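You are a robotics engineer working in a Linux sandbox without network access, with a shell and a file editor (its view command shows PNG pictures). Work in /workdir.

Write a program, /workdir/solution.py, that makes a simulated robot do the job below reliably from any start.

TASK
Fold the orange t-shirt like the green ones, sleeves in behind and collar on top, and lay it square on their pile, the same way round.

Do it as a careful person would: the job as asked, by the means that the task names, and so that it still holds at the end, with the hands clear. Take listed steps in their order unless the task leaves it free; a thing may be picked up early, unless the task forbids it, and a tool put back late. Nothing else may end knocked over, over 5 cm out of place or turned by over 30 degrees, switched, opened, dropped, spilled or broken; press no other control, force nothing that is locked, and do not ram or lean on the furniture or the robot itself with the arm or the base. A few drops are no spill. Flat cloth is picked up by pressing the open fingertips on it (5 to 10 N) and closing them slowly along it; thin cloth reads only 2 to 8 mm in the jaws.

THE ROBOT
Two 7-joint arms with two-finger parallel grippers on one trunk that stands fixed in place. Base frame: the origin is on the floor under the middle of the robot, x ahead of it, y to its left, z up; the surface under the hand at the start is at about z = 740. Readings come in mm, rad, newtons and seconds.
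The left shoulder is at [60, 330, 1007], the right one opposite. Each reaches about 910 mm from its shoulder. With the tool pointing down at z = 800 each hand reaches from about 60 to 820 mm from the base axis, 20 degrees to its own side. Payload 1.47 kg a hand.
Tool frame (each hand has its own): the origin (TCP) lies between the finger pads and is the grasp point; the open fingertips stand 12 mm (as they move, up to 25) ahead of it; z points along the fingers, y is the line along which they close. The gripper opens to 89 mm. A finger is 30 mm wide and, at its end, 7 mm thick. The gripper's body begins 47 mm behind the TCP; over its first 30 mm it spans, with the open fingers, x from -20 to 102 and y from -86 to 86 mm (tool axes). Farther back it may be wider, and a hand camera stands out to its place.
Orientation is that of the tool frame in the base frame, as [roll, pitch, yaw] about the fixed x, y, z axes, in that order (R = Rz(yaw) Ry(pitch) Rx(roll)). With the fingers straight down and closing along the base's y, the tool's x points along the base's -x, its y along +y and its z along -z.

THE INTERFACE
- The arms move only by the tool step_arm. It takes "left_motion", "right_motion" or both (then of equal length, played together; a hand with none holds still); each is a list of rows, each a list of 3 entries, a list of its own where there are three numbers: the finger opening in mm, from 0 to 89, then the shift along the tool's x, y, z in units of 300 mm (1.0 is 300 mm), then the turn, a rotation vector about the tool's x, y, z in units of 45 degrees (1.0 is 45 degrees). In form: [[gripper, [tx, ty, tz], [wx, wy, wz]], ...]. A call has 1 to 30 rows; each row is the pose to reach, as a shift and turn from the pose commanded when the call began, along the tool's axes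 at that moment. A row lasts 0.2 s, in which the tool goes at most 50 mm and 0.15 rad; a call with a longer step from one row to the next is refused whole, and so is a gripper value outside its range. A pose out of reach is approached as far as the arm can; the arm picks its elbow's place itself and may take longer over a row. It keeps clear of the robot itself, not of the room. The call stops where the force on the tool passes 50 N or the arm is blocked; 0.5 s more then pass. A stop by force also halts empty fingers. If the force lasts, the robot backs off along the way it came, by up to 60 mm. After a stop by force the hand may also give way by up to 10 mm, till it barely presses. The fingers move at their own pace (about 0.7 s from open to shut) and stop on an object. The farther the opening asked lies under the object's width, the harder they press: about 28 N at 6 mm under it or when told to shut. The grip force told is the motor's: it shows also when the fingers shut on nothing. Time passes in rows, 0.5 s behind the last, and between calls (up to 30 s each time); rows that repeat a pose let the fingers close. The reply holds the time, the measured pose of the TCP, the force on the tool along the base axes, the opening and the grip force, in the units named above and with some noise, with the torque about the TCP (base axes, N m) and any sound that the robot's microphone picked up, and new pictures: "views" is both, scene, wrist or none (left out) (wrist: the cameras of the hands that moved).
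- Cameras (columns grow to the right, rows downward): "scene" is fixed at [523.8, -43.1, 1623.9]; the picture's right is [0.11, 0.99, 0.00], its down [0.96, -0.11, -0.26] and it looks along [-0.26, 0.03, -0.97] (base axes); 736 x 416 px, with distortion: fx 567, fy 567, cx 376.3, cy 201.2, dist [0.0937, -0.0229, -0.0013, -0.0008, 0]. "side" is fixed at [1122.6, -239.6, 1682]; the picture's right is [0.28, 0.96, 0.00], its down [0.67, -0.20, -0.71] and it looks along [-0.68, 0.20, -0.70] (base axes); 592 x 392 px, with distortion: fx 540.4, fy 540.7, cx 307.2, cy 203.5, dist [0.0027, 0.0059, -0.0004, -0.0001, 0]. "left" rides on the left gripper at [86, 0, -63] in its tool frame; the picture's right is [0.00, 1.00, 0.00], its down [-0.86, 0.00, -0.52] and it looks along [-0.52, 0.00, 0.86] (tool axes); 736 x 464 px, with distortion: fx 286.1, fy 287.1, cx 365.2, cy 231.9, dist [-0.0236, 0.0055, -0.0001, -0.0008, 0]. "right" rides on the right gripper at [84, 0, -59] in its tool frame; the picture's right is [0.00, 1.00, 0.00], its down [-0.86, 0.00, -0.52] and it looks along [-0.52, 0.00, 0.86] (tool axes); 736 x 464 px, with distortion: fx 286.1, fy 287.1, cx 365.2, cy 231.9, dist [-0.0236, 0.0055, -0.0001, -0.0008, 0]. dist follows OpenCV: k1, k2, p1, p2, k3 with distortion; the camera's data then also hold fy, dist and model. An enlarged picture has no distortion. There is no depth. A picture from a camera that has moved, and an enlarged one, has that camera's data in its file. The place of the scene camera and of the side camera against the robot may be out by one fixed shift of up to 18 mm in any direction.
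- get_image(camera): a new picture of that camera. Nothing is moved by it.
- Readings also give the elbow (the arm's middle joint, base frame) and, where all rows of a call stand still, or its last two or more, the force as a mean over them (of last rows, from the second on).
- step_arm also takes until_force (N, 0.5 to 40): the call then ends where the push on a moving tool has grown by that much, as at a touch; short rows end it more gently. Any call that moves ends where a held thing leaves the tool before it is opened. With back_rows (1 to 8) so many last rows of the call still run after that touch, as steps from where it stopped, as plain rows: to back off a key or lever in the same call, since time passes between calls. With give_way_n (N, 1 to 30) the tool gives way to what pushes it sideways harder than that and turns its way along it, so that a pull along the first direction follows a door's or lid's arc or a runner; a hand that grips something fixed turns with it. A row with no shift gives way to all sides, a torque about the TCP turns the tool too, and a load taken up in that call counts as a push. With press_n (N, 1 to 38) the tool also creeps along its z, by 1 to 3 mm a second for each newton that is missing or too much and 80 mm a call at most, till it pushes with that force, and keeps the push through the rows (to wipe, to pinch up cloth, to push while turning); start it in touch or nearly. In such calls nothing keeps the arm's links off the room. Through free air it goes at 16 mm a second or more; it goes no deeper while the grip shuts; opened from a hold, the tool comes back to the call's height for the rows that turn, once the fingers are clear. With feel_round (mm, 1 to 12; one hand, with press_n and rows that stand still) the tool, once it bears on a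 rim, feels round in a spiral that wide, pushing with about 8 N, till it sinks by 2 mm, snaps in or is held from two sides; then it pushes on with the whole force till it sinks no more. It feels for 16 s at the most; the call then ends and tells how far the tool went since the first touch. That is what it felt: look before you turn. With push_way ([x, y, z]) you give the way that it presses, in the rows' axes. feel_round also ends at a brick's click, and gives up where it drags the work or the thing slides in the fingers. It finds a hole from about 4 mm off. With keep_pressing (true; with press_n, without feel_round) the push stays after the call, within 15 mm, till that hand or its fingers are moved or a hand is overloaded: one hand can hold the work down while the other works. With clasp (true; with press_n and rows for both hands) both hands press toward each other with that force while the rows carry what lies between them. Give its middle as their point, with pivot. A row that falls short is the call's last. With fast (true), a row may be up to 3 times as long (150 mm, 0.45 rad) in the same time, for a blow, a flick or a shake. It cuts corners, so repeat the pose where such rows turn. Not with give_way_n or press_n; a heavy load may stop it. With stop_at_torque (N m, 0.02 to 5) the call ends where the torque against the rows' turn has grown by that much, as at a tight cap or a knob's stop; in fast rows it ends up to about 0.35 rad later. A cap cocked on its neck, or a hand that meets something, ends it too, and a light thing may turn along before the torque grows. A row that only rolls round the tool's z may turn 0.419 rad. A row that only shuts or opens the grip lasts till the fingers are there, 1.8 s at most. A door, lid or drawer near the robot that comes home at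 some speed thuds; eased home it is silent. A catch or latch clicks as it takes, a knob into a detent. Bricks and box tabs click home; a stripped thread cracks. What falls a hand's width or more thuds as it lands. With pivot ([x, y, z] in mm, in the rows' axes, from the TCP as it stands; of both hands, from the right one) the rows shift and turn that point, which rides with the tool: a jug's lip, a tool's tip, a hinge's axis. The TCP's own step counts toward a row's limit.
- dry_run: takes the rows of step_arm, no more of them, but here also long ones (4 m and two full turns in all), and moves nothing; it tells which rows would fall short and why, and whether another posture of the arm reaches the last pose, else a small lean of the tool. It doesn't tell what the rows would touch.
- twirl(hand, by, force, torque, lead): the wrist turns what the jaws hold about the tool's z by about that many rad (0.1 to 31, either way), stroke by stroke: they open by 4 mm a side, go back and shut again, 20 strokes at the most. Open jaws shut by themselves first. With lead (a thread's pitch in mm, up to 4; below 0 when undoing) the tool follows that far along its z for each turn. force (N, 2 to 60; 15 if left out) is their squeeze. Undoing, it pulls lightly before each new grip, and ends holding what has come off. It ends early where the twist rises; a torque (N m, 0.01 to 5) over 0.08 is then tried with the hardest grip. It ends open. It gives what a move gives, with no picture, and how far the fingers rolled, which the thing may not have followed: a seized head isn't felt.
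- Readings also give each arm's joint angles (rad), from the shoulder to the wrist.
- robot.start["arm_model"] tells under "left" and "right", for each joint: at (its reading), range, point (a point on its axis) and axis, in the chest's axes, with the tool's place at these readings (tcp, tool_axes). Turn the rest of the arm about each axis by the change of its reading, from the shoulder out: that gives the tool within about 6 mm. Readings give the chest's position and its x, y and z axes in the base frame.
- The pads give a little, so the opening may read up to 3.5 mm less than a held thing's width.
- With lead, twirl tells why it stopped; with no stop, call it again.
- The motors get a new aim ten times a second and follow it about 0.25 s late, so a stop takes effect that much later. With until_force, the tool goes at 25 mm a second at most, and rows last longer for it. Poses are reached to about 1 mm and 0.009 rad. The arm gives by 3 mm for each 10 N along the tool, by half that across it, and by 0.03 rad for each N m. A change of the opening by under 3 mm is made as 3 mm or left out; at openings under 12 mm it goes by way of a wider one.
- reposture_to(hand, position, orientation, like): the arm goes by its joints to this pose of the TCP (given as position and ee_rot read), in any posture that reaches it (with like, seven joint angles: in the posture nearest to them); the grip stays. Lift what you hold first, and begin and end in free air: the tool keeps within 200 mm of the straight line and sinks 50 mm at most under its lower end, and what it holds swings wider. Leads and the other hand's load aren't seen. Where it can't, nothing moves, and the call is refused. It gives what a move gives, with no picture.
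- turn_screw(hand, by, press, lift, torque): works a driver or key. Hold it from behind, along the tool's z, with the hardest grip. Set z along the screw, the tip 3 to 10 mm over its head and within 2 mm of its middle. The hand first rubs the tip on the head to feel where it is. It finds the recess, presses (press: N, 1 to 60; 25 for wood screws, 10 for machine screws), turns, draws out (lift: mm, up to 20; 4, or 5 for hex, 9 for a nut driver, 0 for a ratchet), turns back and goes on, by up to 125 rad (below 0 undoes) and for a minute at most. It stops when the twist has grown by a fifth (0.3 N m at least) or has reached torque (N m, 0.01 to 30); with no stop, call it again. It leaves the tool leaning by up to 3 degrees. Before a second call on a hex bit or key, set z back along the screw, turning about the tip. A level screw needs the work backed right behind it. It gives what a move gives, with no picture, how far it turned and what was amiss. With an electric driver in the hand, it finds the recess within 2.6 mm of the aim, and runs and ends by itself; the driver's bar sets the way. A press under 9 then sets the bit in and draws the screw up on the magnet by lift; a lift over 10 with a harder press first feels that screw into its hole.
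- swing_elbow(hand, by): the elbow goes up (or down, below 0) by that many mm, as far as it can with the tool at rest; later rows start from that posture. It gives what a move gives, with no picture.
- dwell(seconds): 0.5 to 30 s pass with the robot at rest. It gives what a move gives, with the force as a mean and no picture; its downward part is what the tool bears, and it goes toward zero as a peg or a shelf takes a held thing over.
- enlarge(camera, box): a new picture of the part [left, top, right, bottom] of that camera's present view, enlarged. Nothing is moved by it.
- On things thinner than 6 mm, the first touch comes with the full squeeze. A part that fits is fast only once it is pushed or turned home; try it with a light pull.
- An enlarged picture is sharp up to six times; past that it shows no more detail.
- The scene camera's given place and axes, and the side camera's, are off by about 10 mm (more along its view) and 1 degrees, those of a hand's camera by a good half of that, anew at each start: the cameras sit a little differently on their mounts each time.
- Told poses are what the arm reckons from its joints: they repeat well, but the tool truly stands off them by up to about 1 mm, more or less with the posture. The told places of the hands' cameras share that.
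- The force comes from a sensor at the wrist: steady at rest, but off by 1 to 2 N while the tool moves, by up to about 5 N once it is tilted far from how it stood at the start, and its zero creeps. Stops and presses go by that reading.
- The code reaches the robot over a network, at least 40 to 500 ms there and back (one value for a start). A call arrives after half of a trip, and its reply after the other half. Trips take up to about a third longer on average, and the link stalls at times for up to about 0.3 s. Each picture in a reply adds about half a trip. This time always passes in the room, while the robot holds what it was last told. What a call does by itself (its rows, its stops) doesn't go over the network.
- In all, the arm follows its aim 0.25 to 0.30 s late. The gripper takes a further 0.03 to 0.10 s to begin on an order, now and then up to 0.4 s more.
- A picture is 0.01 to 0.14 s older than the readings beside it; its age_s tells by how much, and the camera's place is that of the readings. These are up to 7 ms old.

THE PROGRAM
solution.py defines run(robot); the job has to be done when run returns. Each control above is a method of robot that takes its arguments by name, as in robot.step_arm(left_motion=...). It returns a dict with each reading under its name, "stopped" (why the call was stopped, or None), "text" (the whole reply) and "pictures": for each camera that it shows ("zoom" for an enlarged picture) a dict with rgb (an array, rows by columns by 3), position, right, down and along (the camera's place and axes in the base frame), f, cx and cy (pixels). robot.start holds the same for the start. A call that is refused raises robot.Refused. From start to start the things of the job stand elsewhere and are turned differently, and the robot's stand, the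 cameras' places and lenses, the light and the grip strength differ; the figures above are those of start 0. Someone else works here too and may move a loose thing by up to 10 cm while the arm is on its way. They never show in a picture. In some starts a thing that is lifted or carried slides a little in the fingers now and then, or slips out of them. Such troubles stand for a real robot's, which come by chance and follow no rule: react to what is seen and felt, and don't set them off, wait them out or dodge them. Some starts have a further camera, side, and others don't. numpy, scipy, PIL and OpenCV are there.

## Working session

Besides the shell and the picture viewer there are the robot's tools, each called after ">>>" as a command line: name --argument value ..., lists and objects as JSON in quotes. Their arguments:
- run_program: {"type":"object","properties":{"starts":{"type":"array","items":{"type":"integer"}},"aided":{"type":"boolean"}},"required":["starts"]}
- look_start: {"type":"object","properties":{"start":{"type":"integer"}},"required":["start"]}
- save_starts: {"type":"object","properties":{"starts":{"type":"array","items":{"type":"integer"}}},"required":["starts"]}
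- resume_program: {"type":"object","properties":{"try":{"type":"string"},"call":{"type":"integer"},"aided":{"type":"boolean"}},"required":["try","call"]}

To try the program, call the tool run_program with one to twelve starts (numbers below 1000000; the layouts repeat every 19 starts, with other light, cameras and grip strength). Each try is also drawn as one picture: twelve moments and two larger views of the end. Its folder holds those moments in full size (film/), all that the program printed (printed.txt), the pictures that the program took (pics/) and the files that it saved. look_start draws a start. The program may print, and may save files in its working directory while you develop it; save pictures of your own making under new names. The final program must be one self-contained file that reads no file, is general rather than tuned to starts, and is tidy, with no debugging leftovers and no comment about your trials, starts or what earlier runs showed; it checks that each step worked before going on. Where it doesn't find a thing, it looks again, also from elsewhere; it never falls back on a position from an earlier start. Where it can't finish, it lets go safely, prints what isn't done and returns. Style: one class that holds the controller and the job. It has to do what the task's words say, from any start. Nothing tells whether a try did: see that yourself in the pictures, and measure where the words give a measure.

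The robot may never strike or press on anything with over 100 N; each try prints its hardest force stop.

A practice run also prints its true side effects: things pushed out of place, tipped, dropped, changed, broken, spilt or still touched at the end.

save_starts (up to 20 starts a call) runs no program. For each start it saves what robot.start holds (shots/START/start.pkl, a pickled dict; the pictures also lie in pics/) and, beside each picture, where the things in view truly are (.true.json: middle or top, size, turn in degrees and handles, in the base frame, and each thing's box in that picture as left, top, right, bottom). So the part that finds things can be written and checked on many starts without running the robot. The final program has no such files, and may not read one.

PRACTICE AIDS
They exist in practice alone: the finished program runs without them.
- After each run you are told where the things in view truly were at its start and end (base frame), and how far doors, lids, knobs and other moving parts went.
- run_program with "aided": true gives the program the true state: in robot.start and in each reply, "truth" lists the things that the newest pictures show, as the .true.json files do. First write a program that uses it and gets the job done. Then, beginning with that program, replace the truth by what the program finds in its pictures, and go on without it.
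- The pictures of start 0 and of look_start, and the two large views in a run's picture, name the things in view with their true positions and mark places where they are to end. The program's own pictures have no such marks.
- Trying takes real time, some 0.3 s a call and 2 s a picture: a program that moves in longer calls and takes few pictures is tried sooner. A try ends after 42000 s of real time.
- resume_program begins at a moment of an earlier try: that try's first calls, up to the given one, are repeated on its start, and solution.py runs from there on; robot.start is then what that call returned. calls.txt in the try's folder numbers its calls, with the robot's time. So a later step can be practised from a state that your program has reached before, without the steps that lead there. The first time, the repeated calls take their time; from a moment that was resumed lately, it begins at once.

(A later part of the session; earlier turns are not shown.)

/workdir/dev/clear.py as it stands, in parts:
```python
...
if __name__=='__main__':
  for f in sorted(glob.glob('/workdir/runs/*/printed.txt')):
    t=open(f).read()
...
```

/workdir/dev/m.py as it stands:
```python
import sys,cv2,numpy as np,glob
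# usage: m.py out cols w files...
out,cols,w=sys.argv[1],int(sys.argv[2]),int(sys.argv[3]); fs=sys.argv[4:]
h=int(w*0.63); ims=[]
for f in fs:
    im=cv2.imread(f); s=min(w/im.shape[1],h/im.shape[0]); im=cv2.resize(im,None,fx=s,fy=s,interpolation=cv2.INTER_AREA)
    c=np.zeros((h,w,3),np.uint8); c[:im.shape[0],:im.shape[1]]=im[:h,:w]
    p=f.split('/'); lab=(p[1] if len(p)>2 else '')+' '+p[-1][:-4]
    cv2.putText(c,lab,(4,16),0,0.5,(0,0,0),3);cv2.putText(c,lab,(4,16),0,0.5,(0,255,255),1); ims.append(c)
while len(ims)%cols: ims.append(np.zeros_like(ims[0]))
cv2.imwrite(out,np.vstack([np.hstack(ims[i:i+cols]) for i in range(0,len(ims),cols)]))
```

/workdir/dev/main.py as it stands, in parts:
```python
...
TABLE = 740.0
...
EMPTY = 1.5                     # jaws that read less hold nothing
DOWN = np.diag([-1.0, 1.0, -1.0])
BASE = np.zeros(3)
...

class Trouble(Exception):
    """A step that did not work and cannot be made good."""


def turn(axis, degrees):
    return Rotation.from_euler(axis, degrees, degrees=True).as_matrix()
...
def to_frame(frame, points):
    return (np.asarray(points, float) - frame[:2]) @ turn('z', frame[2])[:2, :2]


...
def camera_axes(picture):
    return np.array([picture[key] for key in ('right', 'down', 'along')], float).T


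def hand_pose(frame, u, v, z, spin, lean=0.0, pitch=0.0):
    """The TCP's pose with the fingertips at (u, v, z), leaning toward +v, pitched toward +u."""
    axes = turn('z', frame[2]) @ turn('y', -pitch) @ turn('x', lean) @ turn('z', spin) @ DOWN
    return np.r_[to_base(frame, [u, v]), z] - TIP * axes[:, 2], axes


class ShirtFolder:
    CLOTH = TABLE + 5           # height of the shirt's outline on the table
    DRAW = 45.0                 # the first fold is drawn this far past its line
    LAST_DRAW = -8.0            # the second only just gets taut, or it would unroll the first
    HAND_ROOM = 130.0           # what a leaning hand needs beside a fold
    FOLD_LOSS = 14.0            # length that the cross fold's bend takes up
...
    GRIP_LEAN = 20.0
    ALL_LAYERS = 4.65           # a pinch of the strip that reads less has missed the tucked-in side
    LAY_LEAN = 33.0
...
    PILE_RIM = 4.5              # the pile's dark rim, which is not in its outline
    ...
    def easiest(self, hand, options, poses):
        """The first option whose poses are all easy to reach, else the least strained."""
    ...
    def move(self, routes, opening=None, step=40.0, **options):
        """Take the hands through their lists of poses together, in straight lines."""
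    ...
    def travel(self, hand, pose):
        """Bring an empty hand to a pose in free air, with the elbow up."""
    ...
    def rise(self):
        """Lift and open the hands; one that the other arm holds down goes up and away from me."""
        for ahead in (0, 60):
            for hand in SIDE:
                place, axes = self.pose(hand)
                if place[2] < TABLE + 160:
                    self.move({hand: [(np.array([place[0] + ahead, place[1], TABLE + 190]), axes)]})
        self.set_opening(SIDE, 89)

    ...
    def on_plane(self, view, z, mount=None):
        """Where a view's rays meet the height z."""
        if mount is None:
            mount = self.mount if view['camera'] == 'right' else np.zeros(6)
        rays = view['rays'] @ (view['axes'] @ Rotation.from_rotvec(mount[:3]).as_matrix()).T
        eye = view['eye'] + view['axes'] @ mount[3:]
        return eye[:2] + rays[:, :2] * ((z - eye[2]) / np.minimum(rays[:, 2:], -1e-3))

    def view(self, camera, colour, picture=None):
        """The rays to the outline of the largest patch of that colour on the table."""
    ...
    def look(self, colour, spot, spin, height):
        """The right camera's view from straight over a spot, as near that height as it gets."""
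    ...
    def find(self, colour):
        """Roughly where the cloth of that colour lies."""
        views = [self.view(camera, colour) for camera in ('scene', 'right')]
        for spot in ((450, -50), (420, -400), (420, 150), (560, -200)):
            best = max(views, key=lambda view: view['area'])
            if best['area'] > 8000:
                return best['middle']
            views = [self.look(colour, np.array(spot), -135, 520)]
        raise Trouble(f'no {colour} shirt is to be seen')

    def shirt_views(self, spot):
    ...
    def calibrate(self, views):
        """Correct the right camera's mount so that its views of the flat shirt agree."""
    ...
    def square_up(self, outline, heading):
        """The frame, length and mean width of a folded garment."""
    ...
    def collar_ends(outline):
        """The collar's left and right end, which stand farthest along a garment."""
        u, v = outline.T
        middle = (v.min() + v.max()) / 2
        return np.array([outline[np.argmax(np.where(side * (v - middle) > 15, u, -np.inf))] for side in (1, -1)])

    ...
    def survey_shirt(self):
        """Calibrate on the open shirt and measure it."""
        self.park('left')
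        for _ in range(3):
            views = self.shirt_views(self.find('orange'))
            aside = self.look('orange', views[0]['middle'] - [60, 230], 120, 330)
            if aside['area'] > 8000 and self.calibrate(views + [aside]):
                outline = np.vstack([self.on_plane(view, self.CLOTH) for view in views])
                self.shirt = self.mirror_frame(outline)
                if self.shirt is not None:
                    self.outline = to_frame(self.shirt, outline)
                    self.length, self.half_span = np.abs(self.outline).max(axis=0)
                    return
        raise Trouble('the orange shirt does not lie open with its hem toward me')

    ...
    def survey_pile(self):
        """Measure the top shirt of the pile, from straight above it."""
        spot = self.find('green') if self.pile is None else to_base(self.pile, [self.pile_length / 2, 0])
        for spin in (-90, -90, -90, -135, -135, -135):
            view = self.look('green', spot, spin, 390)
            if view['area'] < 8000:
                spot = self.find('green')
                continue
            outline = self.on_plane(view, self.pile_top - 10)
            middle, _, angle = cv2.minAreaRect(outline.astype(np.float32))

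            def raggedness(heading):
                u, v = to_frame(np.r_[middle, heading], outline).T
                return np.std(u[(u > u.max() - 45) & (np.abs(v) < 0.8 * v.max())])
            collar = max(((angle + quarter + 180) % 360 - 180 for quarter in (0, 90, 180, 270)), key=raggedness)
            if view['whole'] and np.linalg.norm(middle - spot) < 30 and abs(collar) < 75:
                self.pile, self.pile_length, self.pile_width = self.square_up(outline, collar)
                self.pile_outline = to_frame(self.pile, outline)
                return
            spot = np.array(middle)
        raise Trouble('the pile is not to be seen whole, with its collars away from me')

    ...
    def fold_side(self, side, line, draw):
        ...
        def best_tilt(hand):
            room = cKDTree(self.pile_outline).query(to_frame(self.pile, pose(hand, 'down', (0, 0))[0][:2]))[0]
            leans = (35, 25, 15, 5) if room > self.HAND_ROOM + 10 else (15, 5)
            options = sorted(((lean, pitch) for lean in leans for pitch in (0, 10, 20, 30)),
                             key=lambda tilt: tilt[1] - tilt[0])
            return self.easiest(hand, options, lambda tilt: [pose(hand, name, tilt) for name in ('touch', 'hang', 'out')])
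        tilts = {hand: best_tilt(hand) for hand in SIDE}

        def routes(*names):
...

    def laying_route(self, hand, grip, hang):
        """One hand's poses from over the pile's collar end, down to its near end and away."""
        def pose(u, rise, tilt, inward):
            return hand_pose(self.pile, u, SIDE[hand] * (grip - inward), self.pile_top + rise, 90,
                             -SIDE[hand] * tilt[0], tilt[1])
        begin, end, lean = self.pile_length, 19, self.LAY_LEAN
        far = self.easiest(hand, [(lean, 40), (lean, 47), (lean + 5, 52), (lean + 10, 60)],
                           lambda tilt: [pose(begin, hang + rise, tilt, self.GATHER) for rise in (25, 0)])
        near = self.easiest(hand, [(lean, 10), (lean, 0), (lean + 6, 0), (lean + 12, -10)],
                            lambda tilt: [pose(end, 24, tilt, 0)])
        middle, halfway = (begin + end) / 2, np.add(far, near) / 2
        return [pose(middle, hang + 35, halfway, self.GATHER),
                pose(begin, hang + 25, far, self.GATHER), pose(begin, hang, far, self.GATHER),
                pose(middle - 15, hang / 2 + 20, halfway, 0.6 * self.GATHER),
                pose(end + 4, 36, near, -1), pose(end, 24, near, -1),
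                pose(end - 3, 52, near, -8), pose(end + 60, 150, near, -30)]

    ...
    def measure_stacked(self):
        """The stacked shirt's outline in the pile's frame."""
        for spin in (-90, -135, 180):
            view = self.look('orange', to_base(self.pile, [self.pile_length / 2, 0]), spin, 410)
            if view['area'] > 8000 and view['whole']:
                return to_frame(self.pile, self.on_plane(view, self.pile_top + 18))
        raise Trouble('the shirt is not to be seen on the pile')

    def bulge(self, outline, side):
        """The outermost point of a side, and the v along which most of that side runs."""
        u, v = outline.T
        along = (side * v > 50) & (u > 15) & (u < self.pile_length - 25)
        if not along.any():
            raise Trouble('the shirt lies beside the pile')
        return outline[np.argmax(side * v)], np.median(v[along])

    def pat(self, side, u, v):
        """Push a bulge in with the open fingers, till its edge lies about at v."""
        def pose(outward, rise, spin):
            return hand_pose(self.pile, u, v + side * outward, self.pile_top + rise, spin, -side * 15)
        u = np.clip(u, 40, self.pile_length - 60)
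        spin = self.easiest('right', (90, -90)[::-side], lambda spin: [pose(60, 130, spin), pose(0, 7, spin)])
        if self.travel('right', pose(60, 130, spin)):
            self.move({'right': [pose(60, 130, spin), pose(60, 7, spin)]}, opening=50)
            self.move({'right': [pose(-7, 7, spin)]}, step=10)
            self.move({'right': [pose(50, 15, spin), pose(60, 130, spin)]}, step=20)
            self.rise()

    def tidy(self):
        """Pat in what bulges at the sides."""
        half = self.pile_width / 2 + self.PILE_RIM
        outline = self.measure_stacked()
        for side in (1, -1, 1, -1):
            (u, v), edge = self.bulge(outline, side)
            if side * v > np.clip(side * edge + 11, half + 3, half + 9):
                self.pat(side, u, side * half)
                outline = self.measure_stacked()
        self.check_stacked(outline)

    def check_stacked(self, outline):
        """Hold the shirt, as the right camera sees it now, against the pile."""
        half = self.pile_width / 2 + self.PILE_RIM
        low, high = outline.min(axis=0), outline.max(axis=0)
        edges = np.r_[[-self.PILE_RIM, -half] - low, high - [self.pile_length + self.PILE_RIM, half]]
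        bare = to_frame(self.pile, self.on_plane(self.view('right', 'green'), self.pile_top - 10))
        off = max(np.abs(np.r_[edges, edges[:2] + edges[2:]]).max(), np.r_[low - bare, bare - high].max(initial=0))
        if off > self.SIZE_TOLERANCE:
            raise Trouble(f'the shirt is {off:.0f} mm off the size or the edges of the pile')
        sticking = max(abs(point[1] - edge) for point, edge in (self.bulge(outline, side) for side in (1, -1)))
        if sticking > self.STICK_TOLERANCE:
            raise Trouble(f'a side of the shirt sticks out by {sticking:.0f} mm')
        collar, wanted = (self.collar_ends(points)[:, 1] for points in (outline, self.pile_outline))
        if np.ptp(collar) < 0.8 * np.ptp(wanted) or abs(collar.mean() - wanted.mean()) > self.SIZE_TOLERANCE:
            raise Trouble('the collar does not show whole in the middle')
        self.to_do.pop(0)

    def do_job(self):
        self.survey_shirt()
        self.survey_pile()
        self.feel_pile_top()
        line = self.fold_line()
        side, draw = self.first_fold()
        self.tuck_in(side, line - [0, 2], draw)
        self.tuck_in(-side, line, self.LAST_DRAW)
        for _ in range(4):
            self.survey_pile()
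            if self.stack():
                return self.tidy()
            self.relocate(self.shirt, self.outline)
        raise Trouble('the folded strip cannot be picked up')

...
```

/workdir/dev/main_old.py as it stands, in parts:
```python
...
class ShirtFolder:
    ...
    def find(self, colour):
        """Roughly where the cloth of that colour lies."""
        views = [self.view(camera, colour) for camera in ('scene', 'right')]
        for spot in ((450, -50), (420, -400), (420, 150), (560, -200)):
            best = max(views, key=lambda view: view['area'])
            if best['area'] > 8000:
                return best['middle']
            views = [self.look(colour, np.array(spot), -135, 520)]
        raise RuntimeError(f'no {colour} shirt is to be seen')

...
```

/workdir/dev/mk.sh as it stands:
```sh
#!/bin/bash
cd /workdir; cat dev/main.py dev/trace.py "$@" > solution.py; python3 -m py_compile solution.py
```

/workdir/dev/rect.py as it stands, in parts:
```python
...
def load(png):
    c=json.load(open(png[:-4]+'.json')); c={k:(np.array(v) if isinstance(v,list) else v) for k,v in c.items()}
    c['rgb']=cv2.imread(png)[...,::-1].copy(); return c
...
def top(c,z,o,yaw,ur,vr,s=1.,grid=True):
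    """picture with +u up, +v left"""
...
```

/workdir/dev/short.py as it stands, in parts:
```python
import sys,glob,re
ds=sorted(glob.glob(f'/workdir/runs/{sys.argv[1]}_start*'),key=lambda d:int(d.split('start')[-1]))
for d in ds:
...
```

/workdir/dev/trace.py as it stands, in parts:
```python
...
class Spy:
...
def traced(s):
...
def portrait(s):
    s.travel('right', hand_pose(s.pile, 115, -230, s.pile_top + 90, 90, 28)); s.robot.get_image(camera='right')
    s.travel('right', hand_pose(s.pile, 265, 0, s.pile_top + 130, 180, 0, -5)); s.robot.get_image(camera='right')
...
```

View /workdir/viz/a.png

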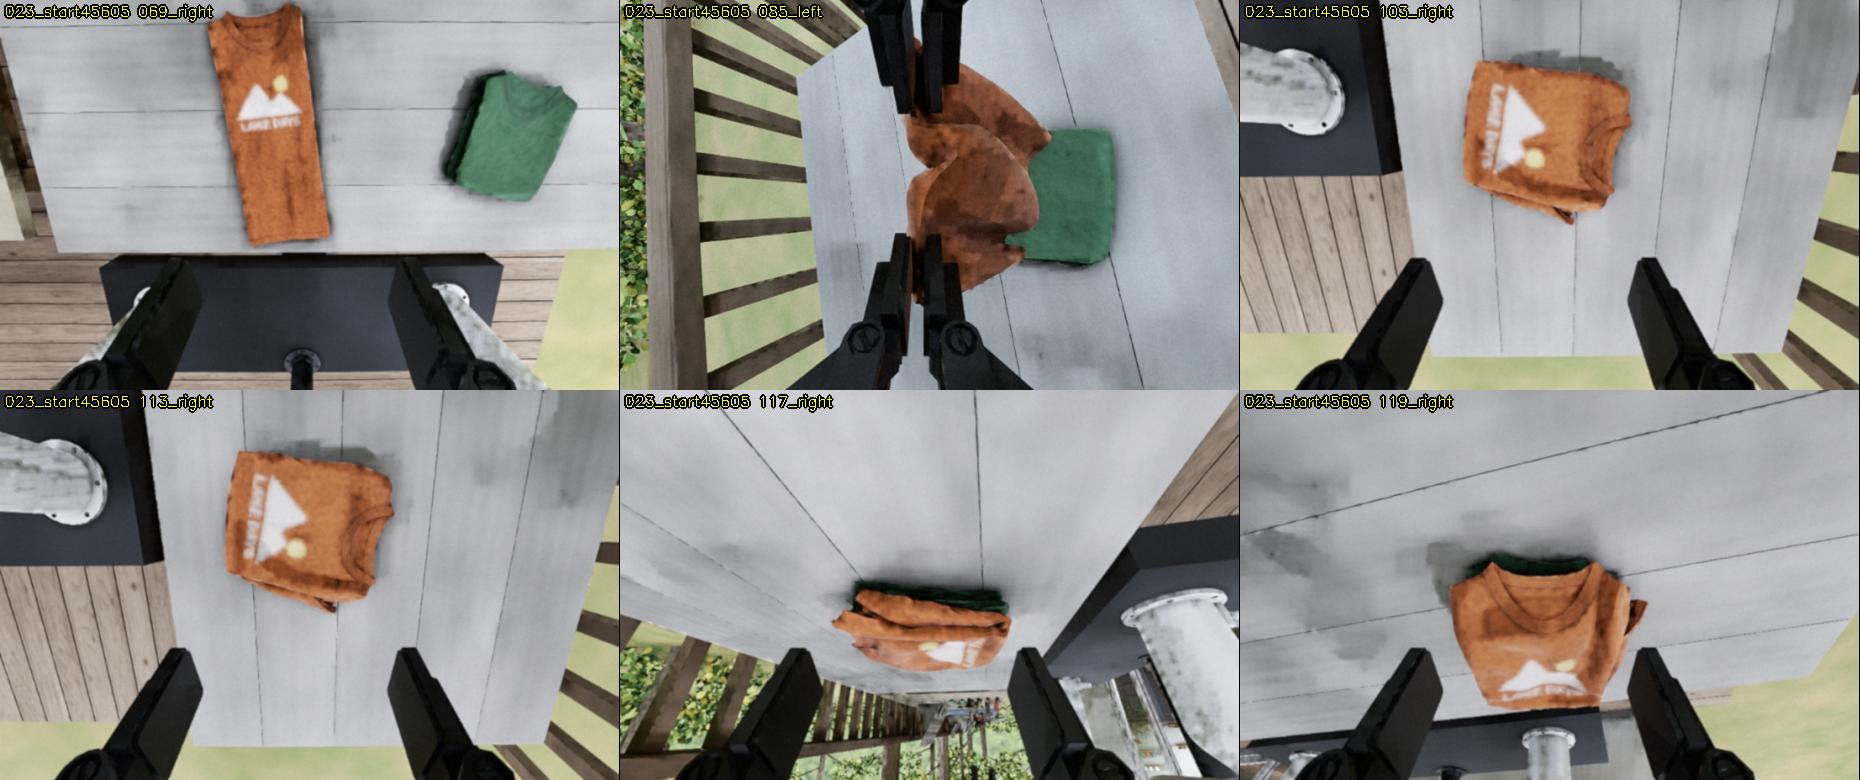

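```bash
cd /workdir && cat > dev/hems.py <<'E'
import glob,re,sys
for r in sys.argv[1:]:
    out=[]
    for d in sorted(glob.glob(f'runs/{r}_start*'),key=lambda d:int(d.split('start')[-1])):
        T=open(d+'/trace.txt').read().replace('np.float64','')
        ff=re.search(r'first_fold \((-?1)',T); ff=ff[1] if ff else '?'
        m=re.search(r'== END .* own (-?\d+),(-?\d+)\|(-?\d+),(-?\d+)',T)
        if m: h=[int(x) for x in m.groups()]
        else:
            m=[x for x in re.findall(r'own \[\[([-\d.]+), ([-\d.]+)\], \[([-\d.]+), ([-\d.]+)\]',T) if float(x[0])>100]
            if not m: continue
            h=[int(float(x)) for x in m[0]]
        out.append(f"{'LR'[ff=='-1']}:{h[1]}/{h[3]}")
    print(r,*out)
E
python3 dev/hems.py 013 014 015 017 018 022 023
cat > dev/t7.py <<'E'
import pickle
def revive(robot, n):
    first = pickle.load(open(f'/workdir/shots/{n}/start.pkl', 'rb'))
    spy = Spy(robot); spy.start = first
    s = traced(ShirtFolder(spy)); s.state = spy.dwell(seconds=0.5)
    T = open(glob.glob(f'/workdir/runs/023_start{n}/trace.txt')[0]).read().split('\n')
    nums = lambda t: [float(x) for x in re.findall(r'-?\d+\.?\d*', t)]
    m = np.array(nums([l for l in T if 'mount' in l][-1])); s.mount = np.r_[np.radians(m[:3]), m[3:]]
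    p = nums([l for l in T if l.startswith('   pile ')][-1]); s.pile = np.array(p[:3]); s.pile_length, s.pile_width, s.pile_top = p[3:6]
    return s
import glob, re
def run(robot):
    s = revive(robot, 45605)
    half = s.pile_width / 2 + s.PILE_RIM
    for _ in range(2):
        (u, v), edge = s.bulge(s.measure_stacked(), -1)
        side, v, u = -1, -half, np.clip(u, 40, s.pile_length - 60)
        def pose(outward, rise): return hand_pose(s.pile, u, v + side * outward, s.pile_top + rise, -90, -side * 15)
        s.travel('right', pose(65, 130))
        s.move({'right': [pose(65, 130), pose(65, -18)]}, opening=30)
        s.move({'right': [pose(16, -18), pose(14, 1), pose(-7, 3)]}, step=8)
        s.move({'right': [pose(50, 15), pose(60, 130)]}, step=20); s.rise()
    s.measure_stacked(); portrait(s)
E
dev/mk.sh dev/t7.py; grep -E '^ +75 ' runs/023_start45605/trace.txt | cut -c1-250
```

```text
013 L:57/-73 L:63/-76 R:53/-55 R:48/-70 L:69/-68 R:68/-44 L:60/-66 L:52/-71
014 R:77/-48 R:24/-92 R:72/-11 R:45/-58 R:29/-76 R:61/-85 R:63/-50 R:51/-47 R:51/-71 R:36/-45 R:39/-113 R:54/-49
015 R:56/-57 R:42/-45 R:32/-48 R:42/-22 R:59/-41 R:12/-18 R:63/-32 R:28/-22 R:23/-48 R:33/-60 R:32/-60 R:17/-9
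017 L:30/-55 R:45/-18 R:21/-73 L:35/-28 R:9/-18 R:33/-8 L:26/-35 R:31/-31 R:26/-43 L:31/-44 R:30/3 R:50/-18
018 L:103/-5 L:33/-30 L:45/-93 R:35/-37 R:20/-41 R:36/-40 L:50/-33
022 L:37/-22 R:26/-15 R:51/-49 L:28/-57 L:51/-28 L:26/-79 R:45/-37 R:33/-12 R:69/0 L:36/-41 R:35/-52 L:29/-28
023 L:7/-40 L:37/-126 L:40/-17 R:35/-11 R:22/-28 R:35/-40 R:39/-23 R:35/-7 R:36/-16 R:22/-9 L:8/-32 L:29/-25
   75 repost t=166.2 real=1185 | l [ 400  429 1045] F[0 0 0] w88.3 g0 q[-0.6 -0.4  0.2  2.2  0.1  1.3 -1.2] | r [ 458 -572  933] F[0 0 0] w88.3 g0 q[-0.9  0.1  0.3  2.   0.2  1.1  1. ]
```

>>> save_starts --starts '[45605]'

```text
shots/45605: start.pkl, pics/000_scene.true.json, pics/000_right.true.json, pics/000_left.true.json, pics/000_side.true.json
```

>>> resume_program --try "023_start45605" --call 72 --aided true

```text
start 45605: the program ran to its end; ended at 195 s after 21 calls; force stops 0; side effects: none; picture: runs/025_start45605/film.png
truly, at the start (base frame, mm): orange t-shirt middle [469.0, 1.0, 742.0], its own corners (two of the hem, then the upper outer ends) [[222.0, 143.0, 742.0], [256.0, -188.0, 742.0], [609.0, -239.0, 743.0], [558.0, 263.0, 743.0]], the middle of its top edge [671.0, 21.0, 742.0], 100% lying open; folded green t-shirt middle [442.0, -404.0, 771.0], turned -104.0 degrees; folded green t-shirt middle [452.0, -405.0, 750.0], turned -107.0 degrees
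truly, at the end (base frame, mm): orange t-shirt middle [433.0, -397.0, 795.0], its own corners (two of the hem, then the upper outer ends) [[516.0, -370.0, 786.0], [500.0, -504.0, 788.0], [506.0, -382.0, 799.0], [466.0, -433.0, 786.0]], the middle of its top edge [549.0, -416.0, 783.0], 29% lying open; folded green t-shirt middle [441.0, -398.0, 771.0], turned -99.0 degrees; folded green t-shirt middle [452.0, -404.0, 750.0], turned -107.0 degrees
```

```bash
cd /workdir && d=runs/025_start45605; grep -E 'END|!!' $d/trace.txt | cut -c1-150; grep -E 'step_a' $d/trace.txt | sed -E 's/ q\[[^]]*\]//g; s/\| l [^|]*//' | cut -c1-100;  python3 dev/m.py viz/a.png 3 620 $(ls $d/pics/*_right.png | tail -3)
```

```text
== END  87/-87 90/-97 92/-104 99/-109 99/-118 97/-92 u -3..230 own 184,37|186,-126|176,25|143,-31 neck [223.  -3.] top 818
== END  88/-86 93/-94 100/-99 109/-94 110/-89 108/-80 u -8..231 own 178,49|188,-78|171,35|142,-23 neck [220.  11.] top 819
== END  87/-87 93/-92 100/-97 109/-94 110/-92 108/-79 u -8..231 own 178,49|190,-86|171,35|142,-23 neck [220.  11.] top 818
    5 step_a t=166.0 real=5 | r [ 457 -576  786] F[0 0 0] w30.4 g0
    6 step_a t=169.3 real=26 | r [ 472 -506  808] F[0 0 0] w30.4 g0
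    7 step_a t=171.7 real=34 | r [ 457 -572  934] F[0 0 0] w30.4 g0
    8 step_a t=173.7 real=35 | r [ 457 -572  934] F[0 0 0] w88.7 g0
   12 step_a t=179.8 real=39 | r [ 400 -565  786] F[0 0 0] w30.4 g0
   13 step_a t=183.1 real=51 | r [ 416 -494  807] F[0 0 0] w30.4 g0
   14 step_a t=186.3 real=59 | r [ 401 -559  933] F[0 0 0] w30.4 g0
   15 step_a t=187.5 real=60 | r [ 401 -559  933] F[0 0 0] w88.7 g0
```

View /workdir/viz/a.png

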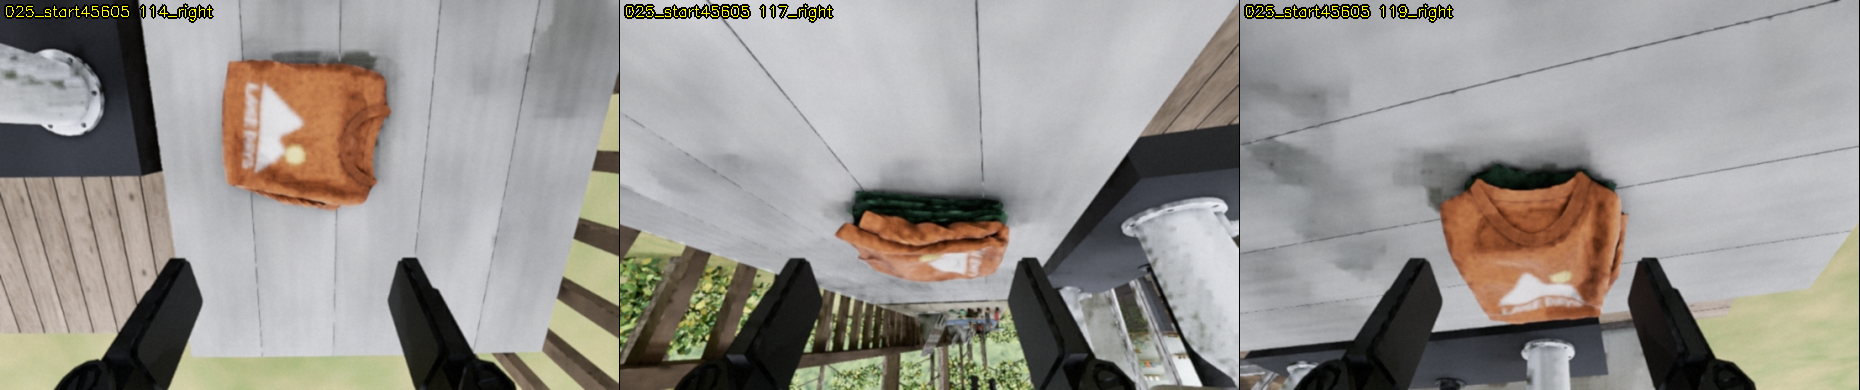

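```bash
cd /workdir && python3 - <<'E'
p='dev/t7.py'; s=open(p).read()
s=s.replace("[pose(65, 130), pose(65, -18)]}, opening=30","[pose(70, 130), pose(70, -16)]}, opening=36")
s=s.replace("[pose(16, -18), pose(14, 1), pose(-7, 3)]","[pose(27, -16), pose(21, 2), pose(-6, 5)]")
s=s.replace("range(2)","range(1)")
open(p,'w').write(s)
E
dev/mk.sh dev/t7.py
```

```text
(no output)
```

>>> resume_program --try "023_start45605" --call 72 --aided true

```text
start 45605: the program ran to its end; ended at 181 s after 14 calls; force stops 0; side effects: none; picture: runs/026_start45605/film.png
truly, at the start (base frame, mm): orange t-shirt middle [469.0, 1.0, 742.0], its own corners (two of the hem, then the upper outer ends) [[222.0, 143.0, 742.0], [256.0, -188.0, 742.0], [609.0, -239.0, 743.0], [558.0, 263.0, 743.0]], the middle of its top edge [671.0, 21.0, 742.0], 100% lying open; folded green t-shirt middle [442.0, -404.0, 771.0], turned -104.0 degrees; folded green t-shirt middle [452.0, -405.0, 750.0], turned -107.0 degrees
truly, at the end (base frame, mm): orange t-shirt middle [435.0, -402.0, 796.0], its own corners (two of the hem, then the upper outer ends) [[520.0, -382.0, 786.0], [490.0, -514.0, 793.0], [509.0, -393.0, 799.0], [465.0, -441.0, 786.0]], the middle of its top edge [549.0, -430.0, 783.0], 29% lying open; folded green t-shirt middle [442.0, -405.0, 771.0], turned -104.0 degrees; folded green t-shirt middle [452.0, -405.0, 750.0], turned -107.0 degrees
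```

```bash
cd /workdir && d=$(ls -d runs/*_start45605 | tail -1); echo $d; grep -E 'END|!!' $d/trace.txt | cut -c1-150; python3 dev/m.py viz/a.png 3 620 $(ls $d/pics/*_right.png | tail -3)
```

```text
runs/026_start45605
== END  86/-87 90/-97 92/-105 98/-109 99/-118 97/-91 u -3..230 own 184,37|186,-126|176,25|143,-31 neck [223.  -3.] top 818
== END  86/-86 90/-96 92/-101 98/-96 100/-101 97/-89 u -3..230 own 184,38|182,-97|176,25|143,-31 neck [223.  -3.] top 821
```

View /workdir/viz/a.png

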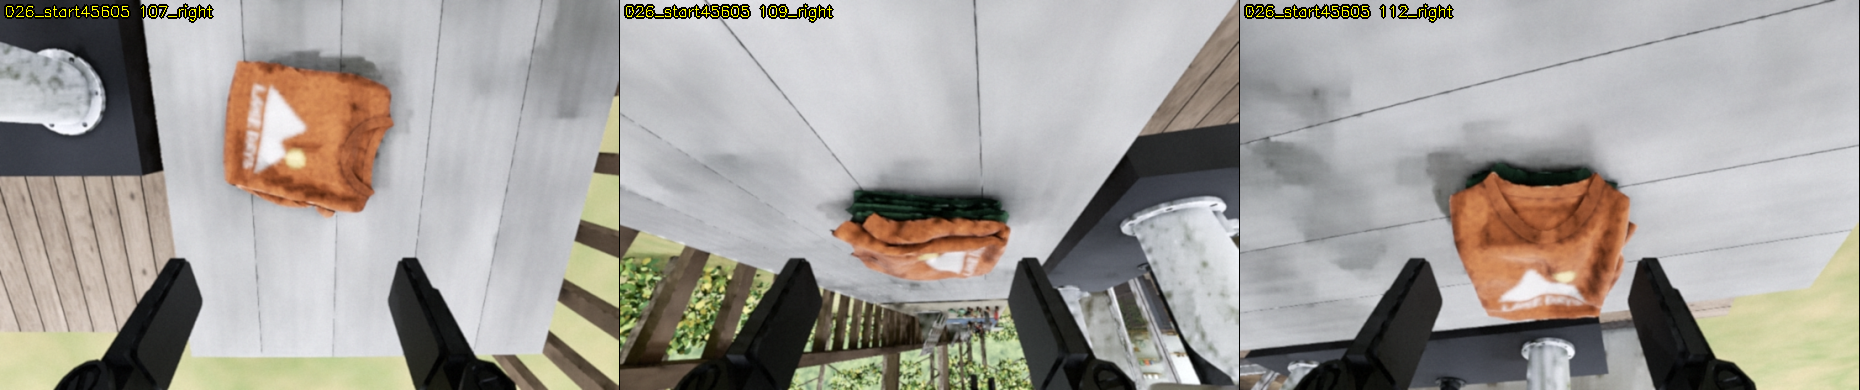

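```bash
cd /workdir && cp dev/main.py dev/main_023.py && python3 - <<'E'
p='dev/main.py'; s=open(p).read()
def rep(a,b):
    global s
    assert s.count(a)==1,(a,s.count(a)); s=s.replace(a,b)
a=s.index('    def pat(self'); b=s.index('    def tidy(self):')
s=s[:a]+'''    def pat(self, side, u):
        """Scoop up what hangs over the pile's edge at u, and push it in with the open fingers."""
        def pose(outward, rise, spin):
            return hand_pose(self.pile, u, side * (edge + outward), self.pile_top + rise, spin, -side * 15)
        u, edge = np.clip(u, 40, self.pile_length - 60), self.pile_width / 2 + self.PILE_RIM
        low = max(-16, TABLE + 12 - self.pile_top)
        spin = self.easiest('right', (90, -90)[::-side], lambda spin: [pose(70, 130, spin), pose(0, 5, spin)])
        if self.travel('right', pose(70, 130, spin)):
            self.move({'right': [pose(70, 130, spin), pose(70, low, spin)]}, opening=40)
            self.move({'right': [pose(27, low, spin), pose(21, 2, spin), pose(-7, 5, spin)]}, step=8)
            self.move({'right': [pose(50, 15, spin), pose(60, 130, spin)]}, step=20)
            self.rise()

'''+s[b:]
rep("self.pat(side, u, side * half)","self.pat(side, u)")
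a=s.index('    def bulge(self'); b=s.index('    def pat(self')
s=s[:a]+'''    def bulge(self, outline, side):
        """The u of a side's outermost point, how far out that lies, and how far most of the side."""
        u, out = outline[:, 0], side * outline[:, 1]
        along = (out > 50) & (u > 15) & (u < self.pile_length - 25)
        if not along.any():
            raise Trouble('the shirt lies beside the pile')
        return u[out.argmax()], out.max(), np.median(out[along])

'''+s[b:]
rep('''            (u, v), edge = self.bulge(outline, side)
            if side * v > np.clip(side * edge + 11, half + 3, half + 9):
''','''            u, outermost, edge = self.bulge(outline, side)
            if outermost > np.clip(edge + 11, half + 3, half + 9):
''')
rep('''        sticking = max(abs(point[1] - edge) for point, edge in (self.bulge(outline, side) for side in (1, -1)))
        if sticking > self.STICK_TOLERANCE:
            raise Trouble(f'a side of the shirt sticks out by {sticking:.0f} mm')
''','''        for side in (1, -1):
            _, outermost, edge = self.bulge(outline, side)
            if outermost - min(edge, half) > self.STICK_TOLERANCE:
                raise Trouble('something sticks out at a side of the shirt')
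''')
rep('''        views = [self.view(camera, colour) for camera in ('scene', 'right')]
        for spot in ((450, -50), (420, -400), (420, 150), (560, -200)):
            best = max(views, key=lambda view: view['area'])
            if best['area'] > 8000:
                return best['middle']
            views = [self.look(colour, np.array(spot), -135, 520)]
        raise Trouble(f'no {colour} shirt is to be seen')
''','''        best = max((self.view(camera, colour) for camera in ('scene', 'right')), key=lambda view: view['area'])
        spots = [(450, -50), (420, -400), (420, 150), (560, -200)]
        while best['area'] < LEAST_AREA:
            if not spots:
                raise Trouble(f'no {colour} shirt is to be seen')
            best = self.look(colour, np.array(spots.pop(0)), -135, 520)
        return best['middle']
''')
s=s.replace('8000','LEAST_AREA')
rep("DOWN = np.diag","LEAST_AREA = 8000.0             # of a patch that counts as a garment\nDOWN = np.diag")
rep('''class Trouble(Exception):
    """A step that did not work and cannot be made good."""


''','')
s=s.replace('Trouble','RuntimeError')
rep("class ShirtFolder:\n",'class ShirtFolder:\n    """The controller and the job. A step that cannot be made good raises RuntimeError."""\n\n')
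rep("one that the other arm holds down goes up and away from me.","one that the other arm blocks goes up and ahead.")
rep("with its hem toward me","with its hem toward the robot")
rep("with its collars away from me","with its collars away from the robot")
rep("    def laying_route(self","    # -------------------------------------------------------------------- stacking\n\n    def laying_route(self")
rep("    def do_job(self):","    # ------------------------------------------------------------------------- job\n\n    def do_job(self):")
open(p,'w').write(s)
E
python3 -m py_compile dev/main.py; python3 -m pyflakes dev/main.py 2>&1 | head; awk 'length>120{print FILENAME": "FNR": "length}' dev/main.py; wc -l dev/main.py; sed -n 1,75p dev/main.py
```

```text
python3.13: No module named pyflakes
dev/main.py: 558: 122
743 dev/main.py
"""Fold the orange t-shirt like the green ones and lay it on their pile.

The shirt lies face up. Each side is pinched along its fold line, lifted until it hangs
and laid down over itself, which tucks side and sleeve in behind. The strip that is left
is pinched across its middle, so that it hangs in half, and is laid on the pile from the
collar end to the fold.

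Lengths are in mm and angles in degrees. A frame is (x, y, heading) on the table; in it,
u runs from a garment's near edge toward its collar and v to the left.
"""
import cv2
import numpy as np
from scipy.optimize import least_squares
from scipy.spatial import cKDTree
from scipy.spatial.transform import Rotation

TABLE = 740.0
TIP = 25.0                      # shut fingertips ahead of the TCP
EMPTY = 1.5                     # jaws that read less hold nothing
LEAST_AREA = 8000.0             # of a patch that counts as a garment
DOWN = np.diag([-1.0, 1.0, -1.0])
BASE = np.zeros(3)
SIDE = {'left': 1, 'right': -1}


def turn(axis, degrees):
    return Rotation.from_euler(axis, degrees, degrees=True).as_matrix()


def to_base(frame, points):
    return np.asarray(points, float) @ turn('z', frame[2])[:2, :2].T + frame[:2]


def to_frame(frame, points):
    return (np.asarray(points, float) - frame[:2]) @ turn('z', frame[2])[:2, :2]


def shifted(frame, u=0.0, v=0.0, heading=0.0):
    return np.r_[to_base(frame, [u, v]), frame[2] + heading]


def camera_axes(picture):
    return np.array([picture[key] for key in ('right', 'down', 'along')], float).T


def hand_pose(frame, u, v, z, spin, lean=0.0, pitch=0.0):
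    """The TCP's pose with the fingertips at (u, v, z), leaning toward +v, pitched toward +u."""
    axes = turn('z', frame[2]) @ turn('y', -pitch) @ turn('x', lean) @ turn('z', spin) @ DOWN
    return np.r_[to_base(frame, [u, v]), z] - TIP * axes[:, 2], axes


class ShirtFolder:
    """The controller and the job. A step that cannot be made good raises RuntimeError."""

    CLOTH = TABLE + 5           # height of the shirt's outline on the table
    DRAW = 45.0                 # the first fold is drawn this far past its line
    LAST_DRAW = -8.0            # the second only just gets taut, or it would unroll the first
    HAND_ROOM = 130.0           # what a leaning hand needs beside a fold
    FOLD_LOSS = 14.0            # length that the cross fold's bend takes up
    GRIP_INSET = 29.0           # the strip is pinched this far inside its edges
    GRIP_LEAN = 20.0
    ALL_LAYERS = 4.65           # a pinch of the strip that reads less has missed the tucked-in side
    LAY_LEAN = 33.0
    GATHER = 17.0               # each hand moves in by this, as the hanging ends tend to spread
    PILE_RIM = 4.5              # the pile's dark rim, which is not in its outline
    SIZE_TOLERANCE = 25.0
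    STICK_TOLERANCE = 15.0

    def __init__(self, robot):
        self.robot = robot
        self.state = robot.start
        self.arms = robot.start['arm_model']
        self.chest = np.array(robot.start['chest position'], float)
        self.opening = {hand: 89.0 for hand in SIDE}
        self.cameras = {}               # each hand camera's place and axes in its tool frame
```

```bash
cd /workdir && python3 - <<'E'
p='dev/main.py'; s=open(p).read()
a="""            return self.easiest(hand, options, lambda tilt: [pose(hand, name, tilt) for name in ('touch', 'hang', 'out')])
"""
b="""            return self.easiest(hand, options,
                                lambda tilt: [pose(hand, name, tilt) for name in ('touch', 'hang', 'out')])
"""
assert a in s; s=s.replace(a,b); open(p,'w').write(s)
E
cp dev/main.py solution.py; python3 -m py_compile solution.py; cat > dev/verify.py <<'E'
# measures clean runs from their pictures: verify.py RUN -> table + viz/a.png
from off4 import *
import cv2
tiles=[]
for d in sorted(glob.glob(f'/workdir/runs/{sys.argv[1]}_start*'),key=lambda d:int(d.split('start')[-1])):
    s=ShirtFolder(R); s.pile_top=781.; C=[rect.load(f) for f in sorted(glob.glob(d+'/pics/*_right.png'))]
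    ov=[w for w in (s.view('right','orange',c) for c in C[1:6] if c['position'][2]>1030) if w['area']>100000]
    s.calibrate(ov[-3:])
    from layouts import L
    l=L[int(d.split('start')[-1])%19]
    G=[w for w in (s.view('right','green',c) for c in C if np.linalg.norm(c['position'][:2]-l['pc'])<45 and c['position'][2]>1050) if w['whole'] and w['area']>30000]
    s.pile,s.pile_length,s.pile_width=s.square_up(s.on_plane(G[-1],771),l['pyaw'])
    c=C[-1]; o=to_frame(s.pile,s.on_plane(s.view('right','orange',c),799)); u,v=o.T
    box=np.array([s.pile_length/2-114.5,s.pile_length/2+114.5])
    h=s.collar_ends(o); st=[s.bulge(o,k) for k in (1,-1)]
    print(d.split('/')[-1],'size %.0fx%.0f'%(np.ptp(v),np.ptp(u)),'edges near %.0f far %.0f left %.0f right %.0f'%(box[0]-u.min(),u.max()-box[1],v.max()-94.5,-v.min()-94.5),'stick %.0f %.0f'%tuple(a[1]-a[2] for a in st),'collar %.0f w%.0f'%(h[:,1].mean(),np.ptp(h[:,1])),open(d+'/printed.txt').read().strip()[:60])
    A=camera_axes(c); c['position']=c['position']+A@s.mount[3:]; c['right'],c['down'],c['along']=(A@Rotation.from_rotvec(s.mount[:3]).as_matrix()).T
    b=rect.top(c,799,s.pile[:2],s.pile[2],(-25,250),(-122,122),1,grid=False)
    cv2.rectangle(b,(122-94,250-226),(122+94,250+3),(255,0,0),1); cv2.putText(b,d.split('start')[-1],(2,14),0,.5,(0,0,0),1); tiles.append(b)
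while len(tiles)%6: tiles.append(tiles[0]*0)
cv2.imwrite('/workdir/viz/a.png',np.vstack([np.hstack(tiles[i:i+6]) for i in range(0,len(tiles),6)]))
E
python3 -c "print([(n,n%19) for n in range(70300,70312)])"
```

```text
[(70300, 0), (70301, 1), (70302, 2), (70303, 3), (70304, 4), (70305, 5), (70306, 6), (70307, 7), (70308, 8), (70309, 9), (70310, 10), (70311, 11)]
```

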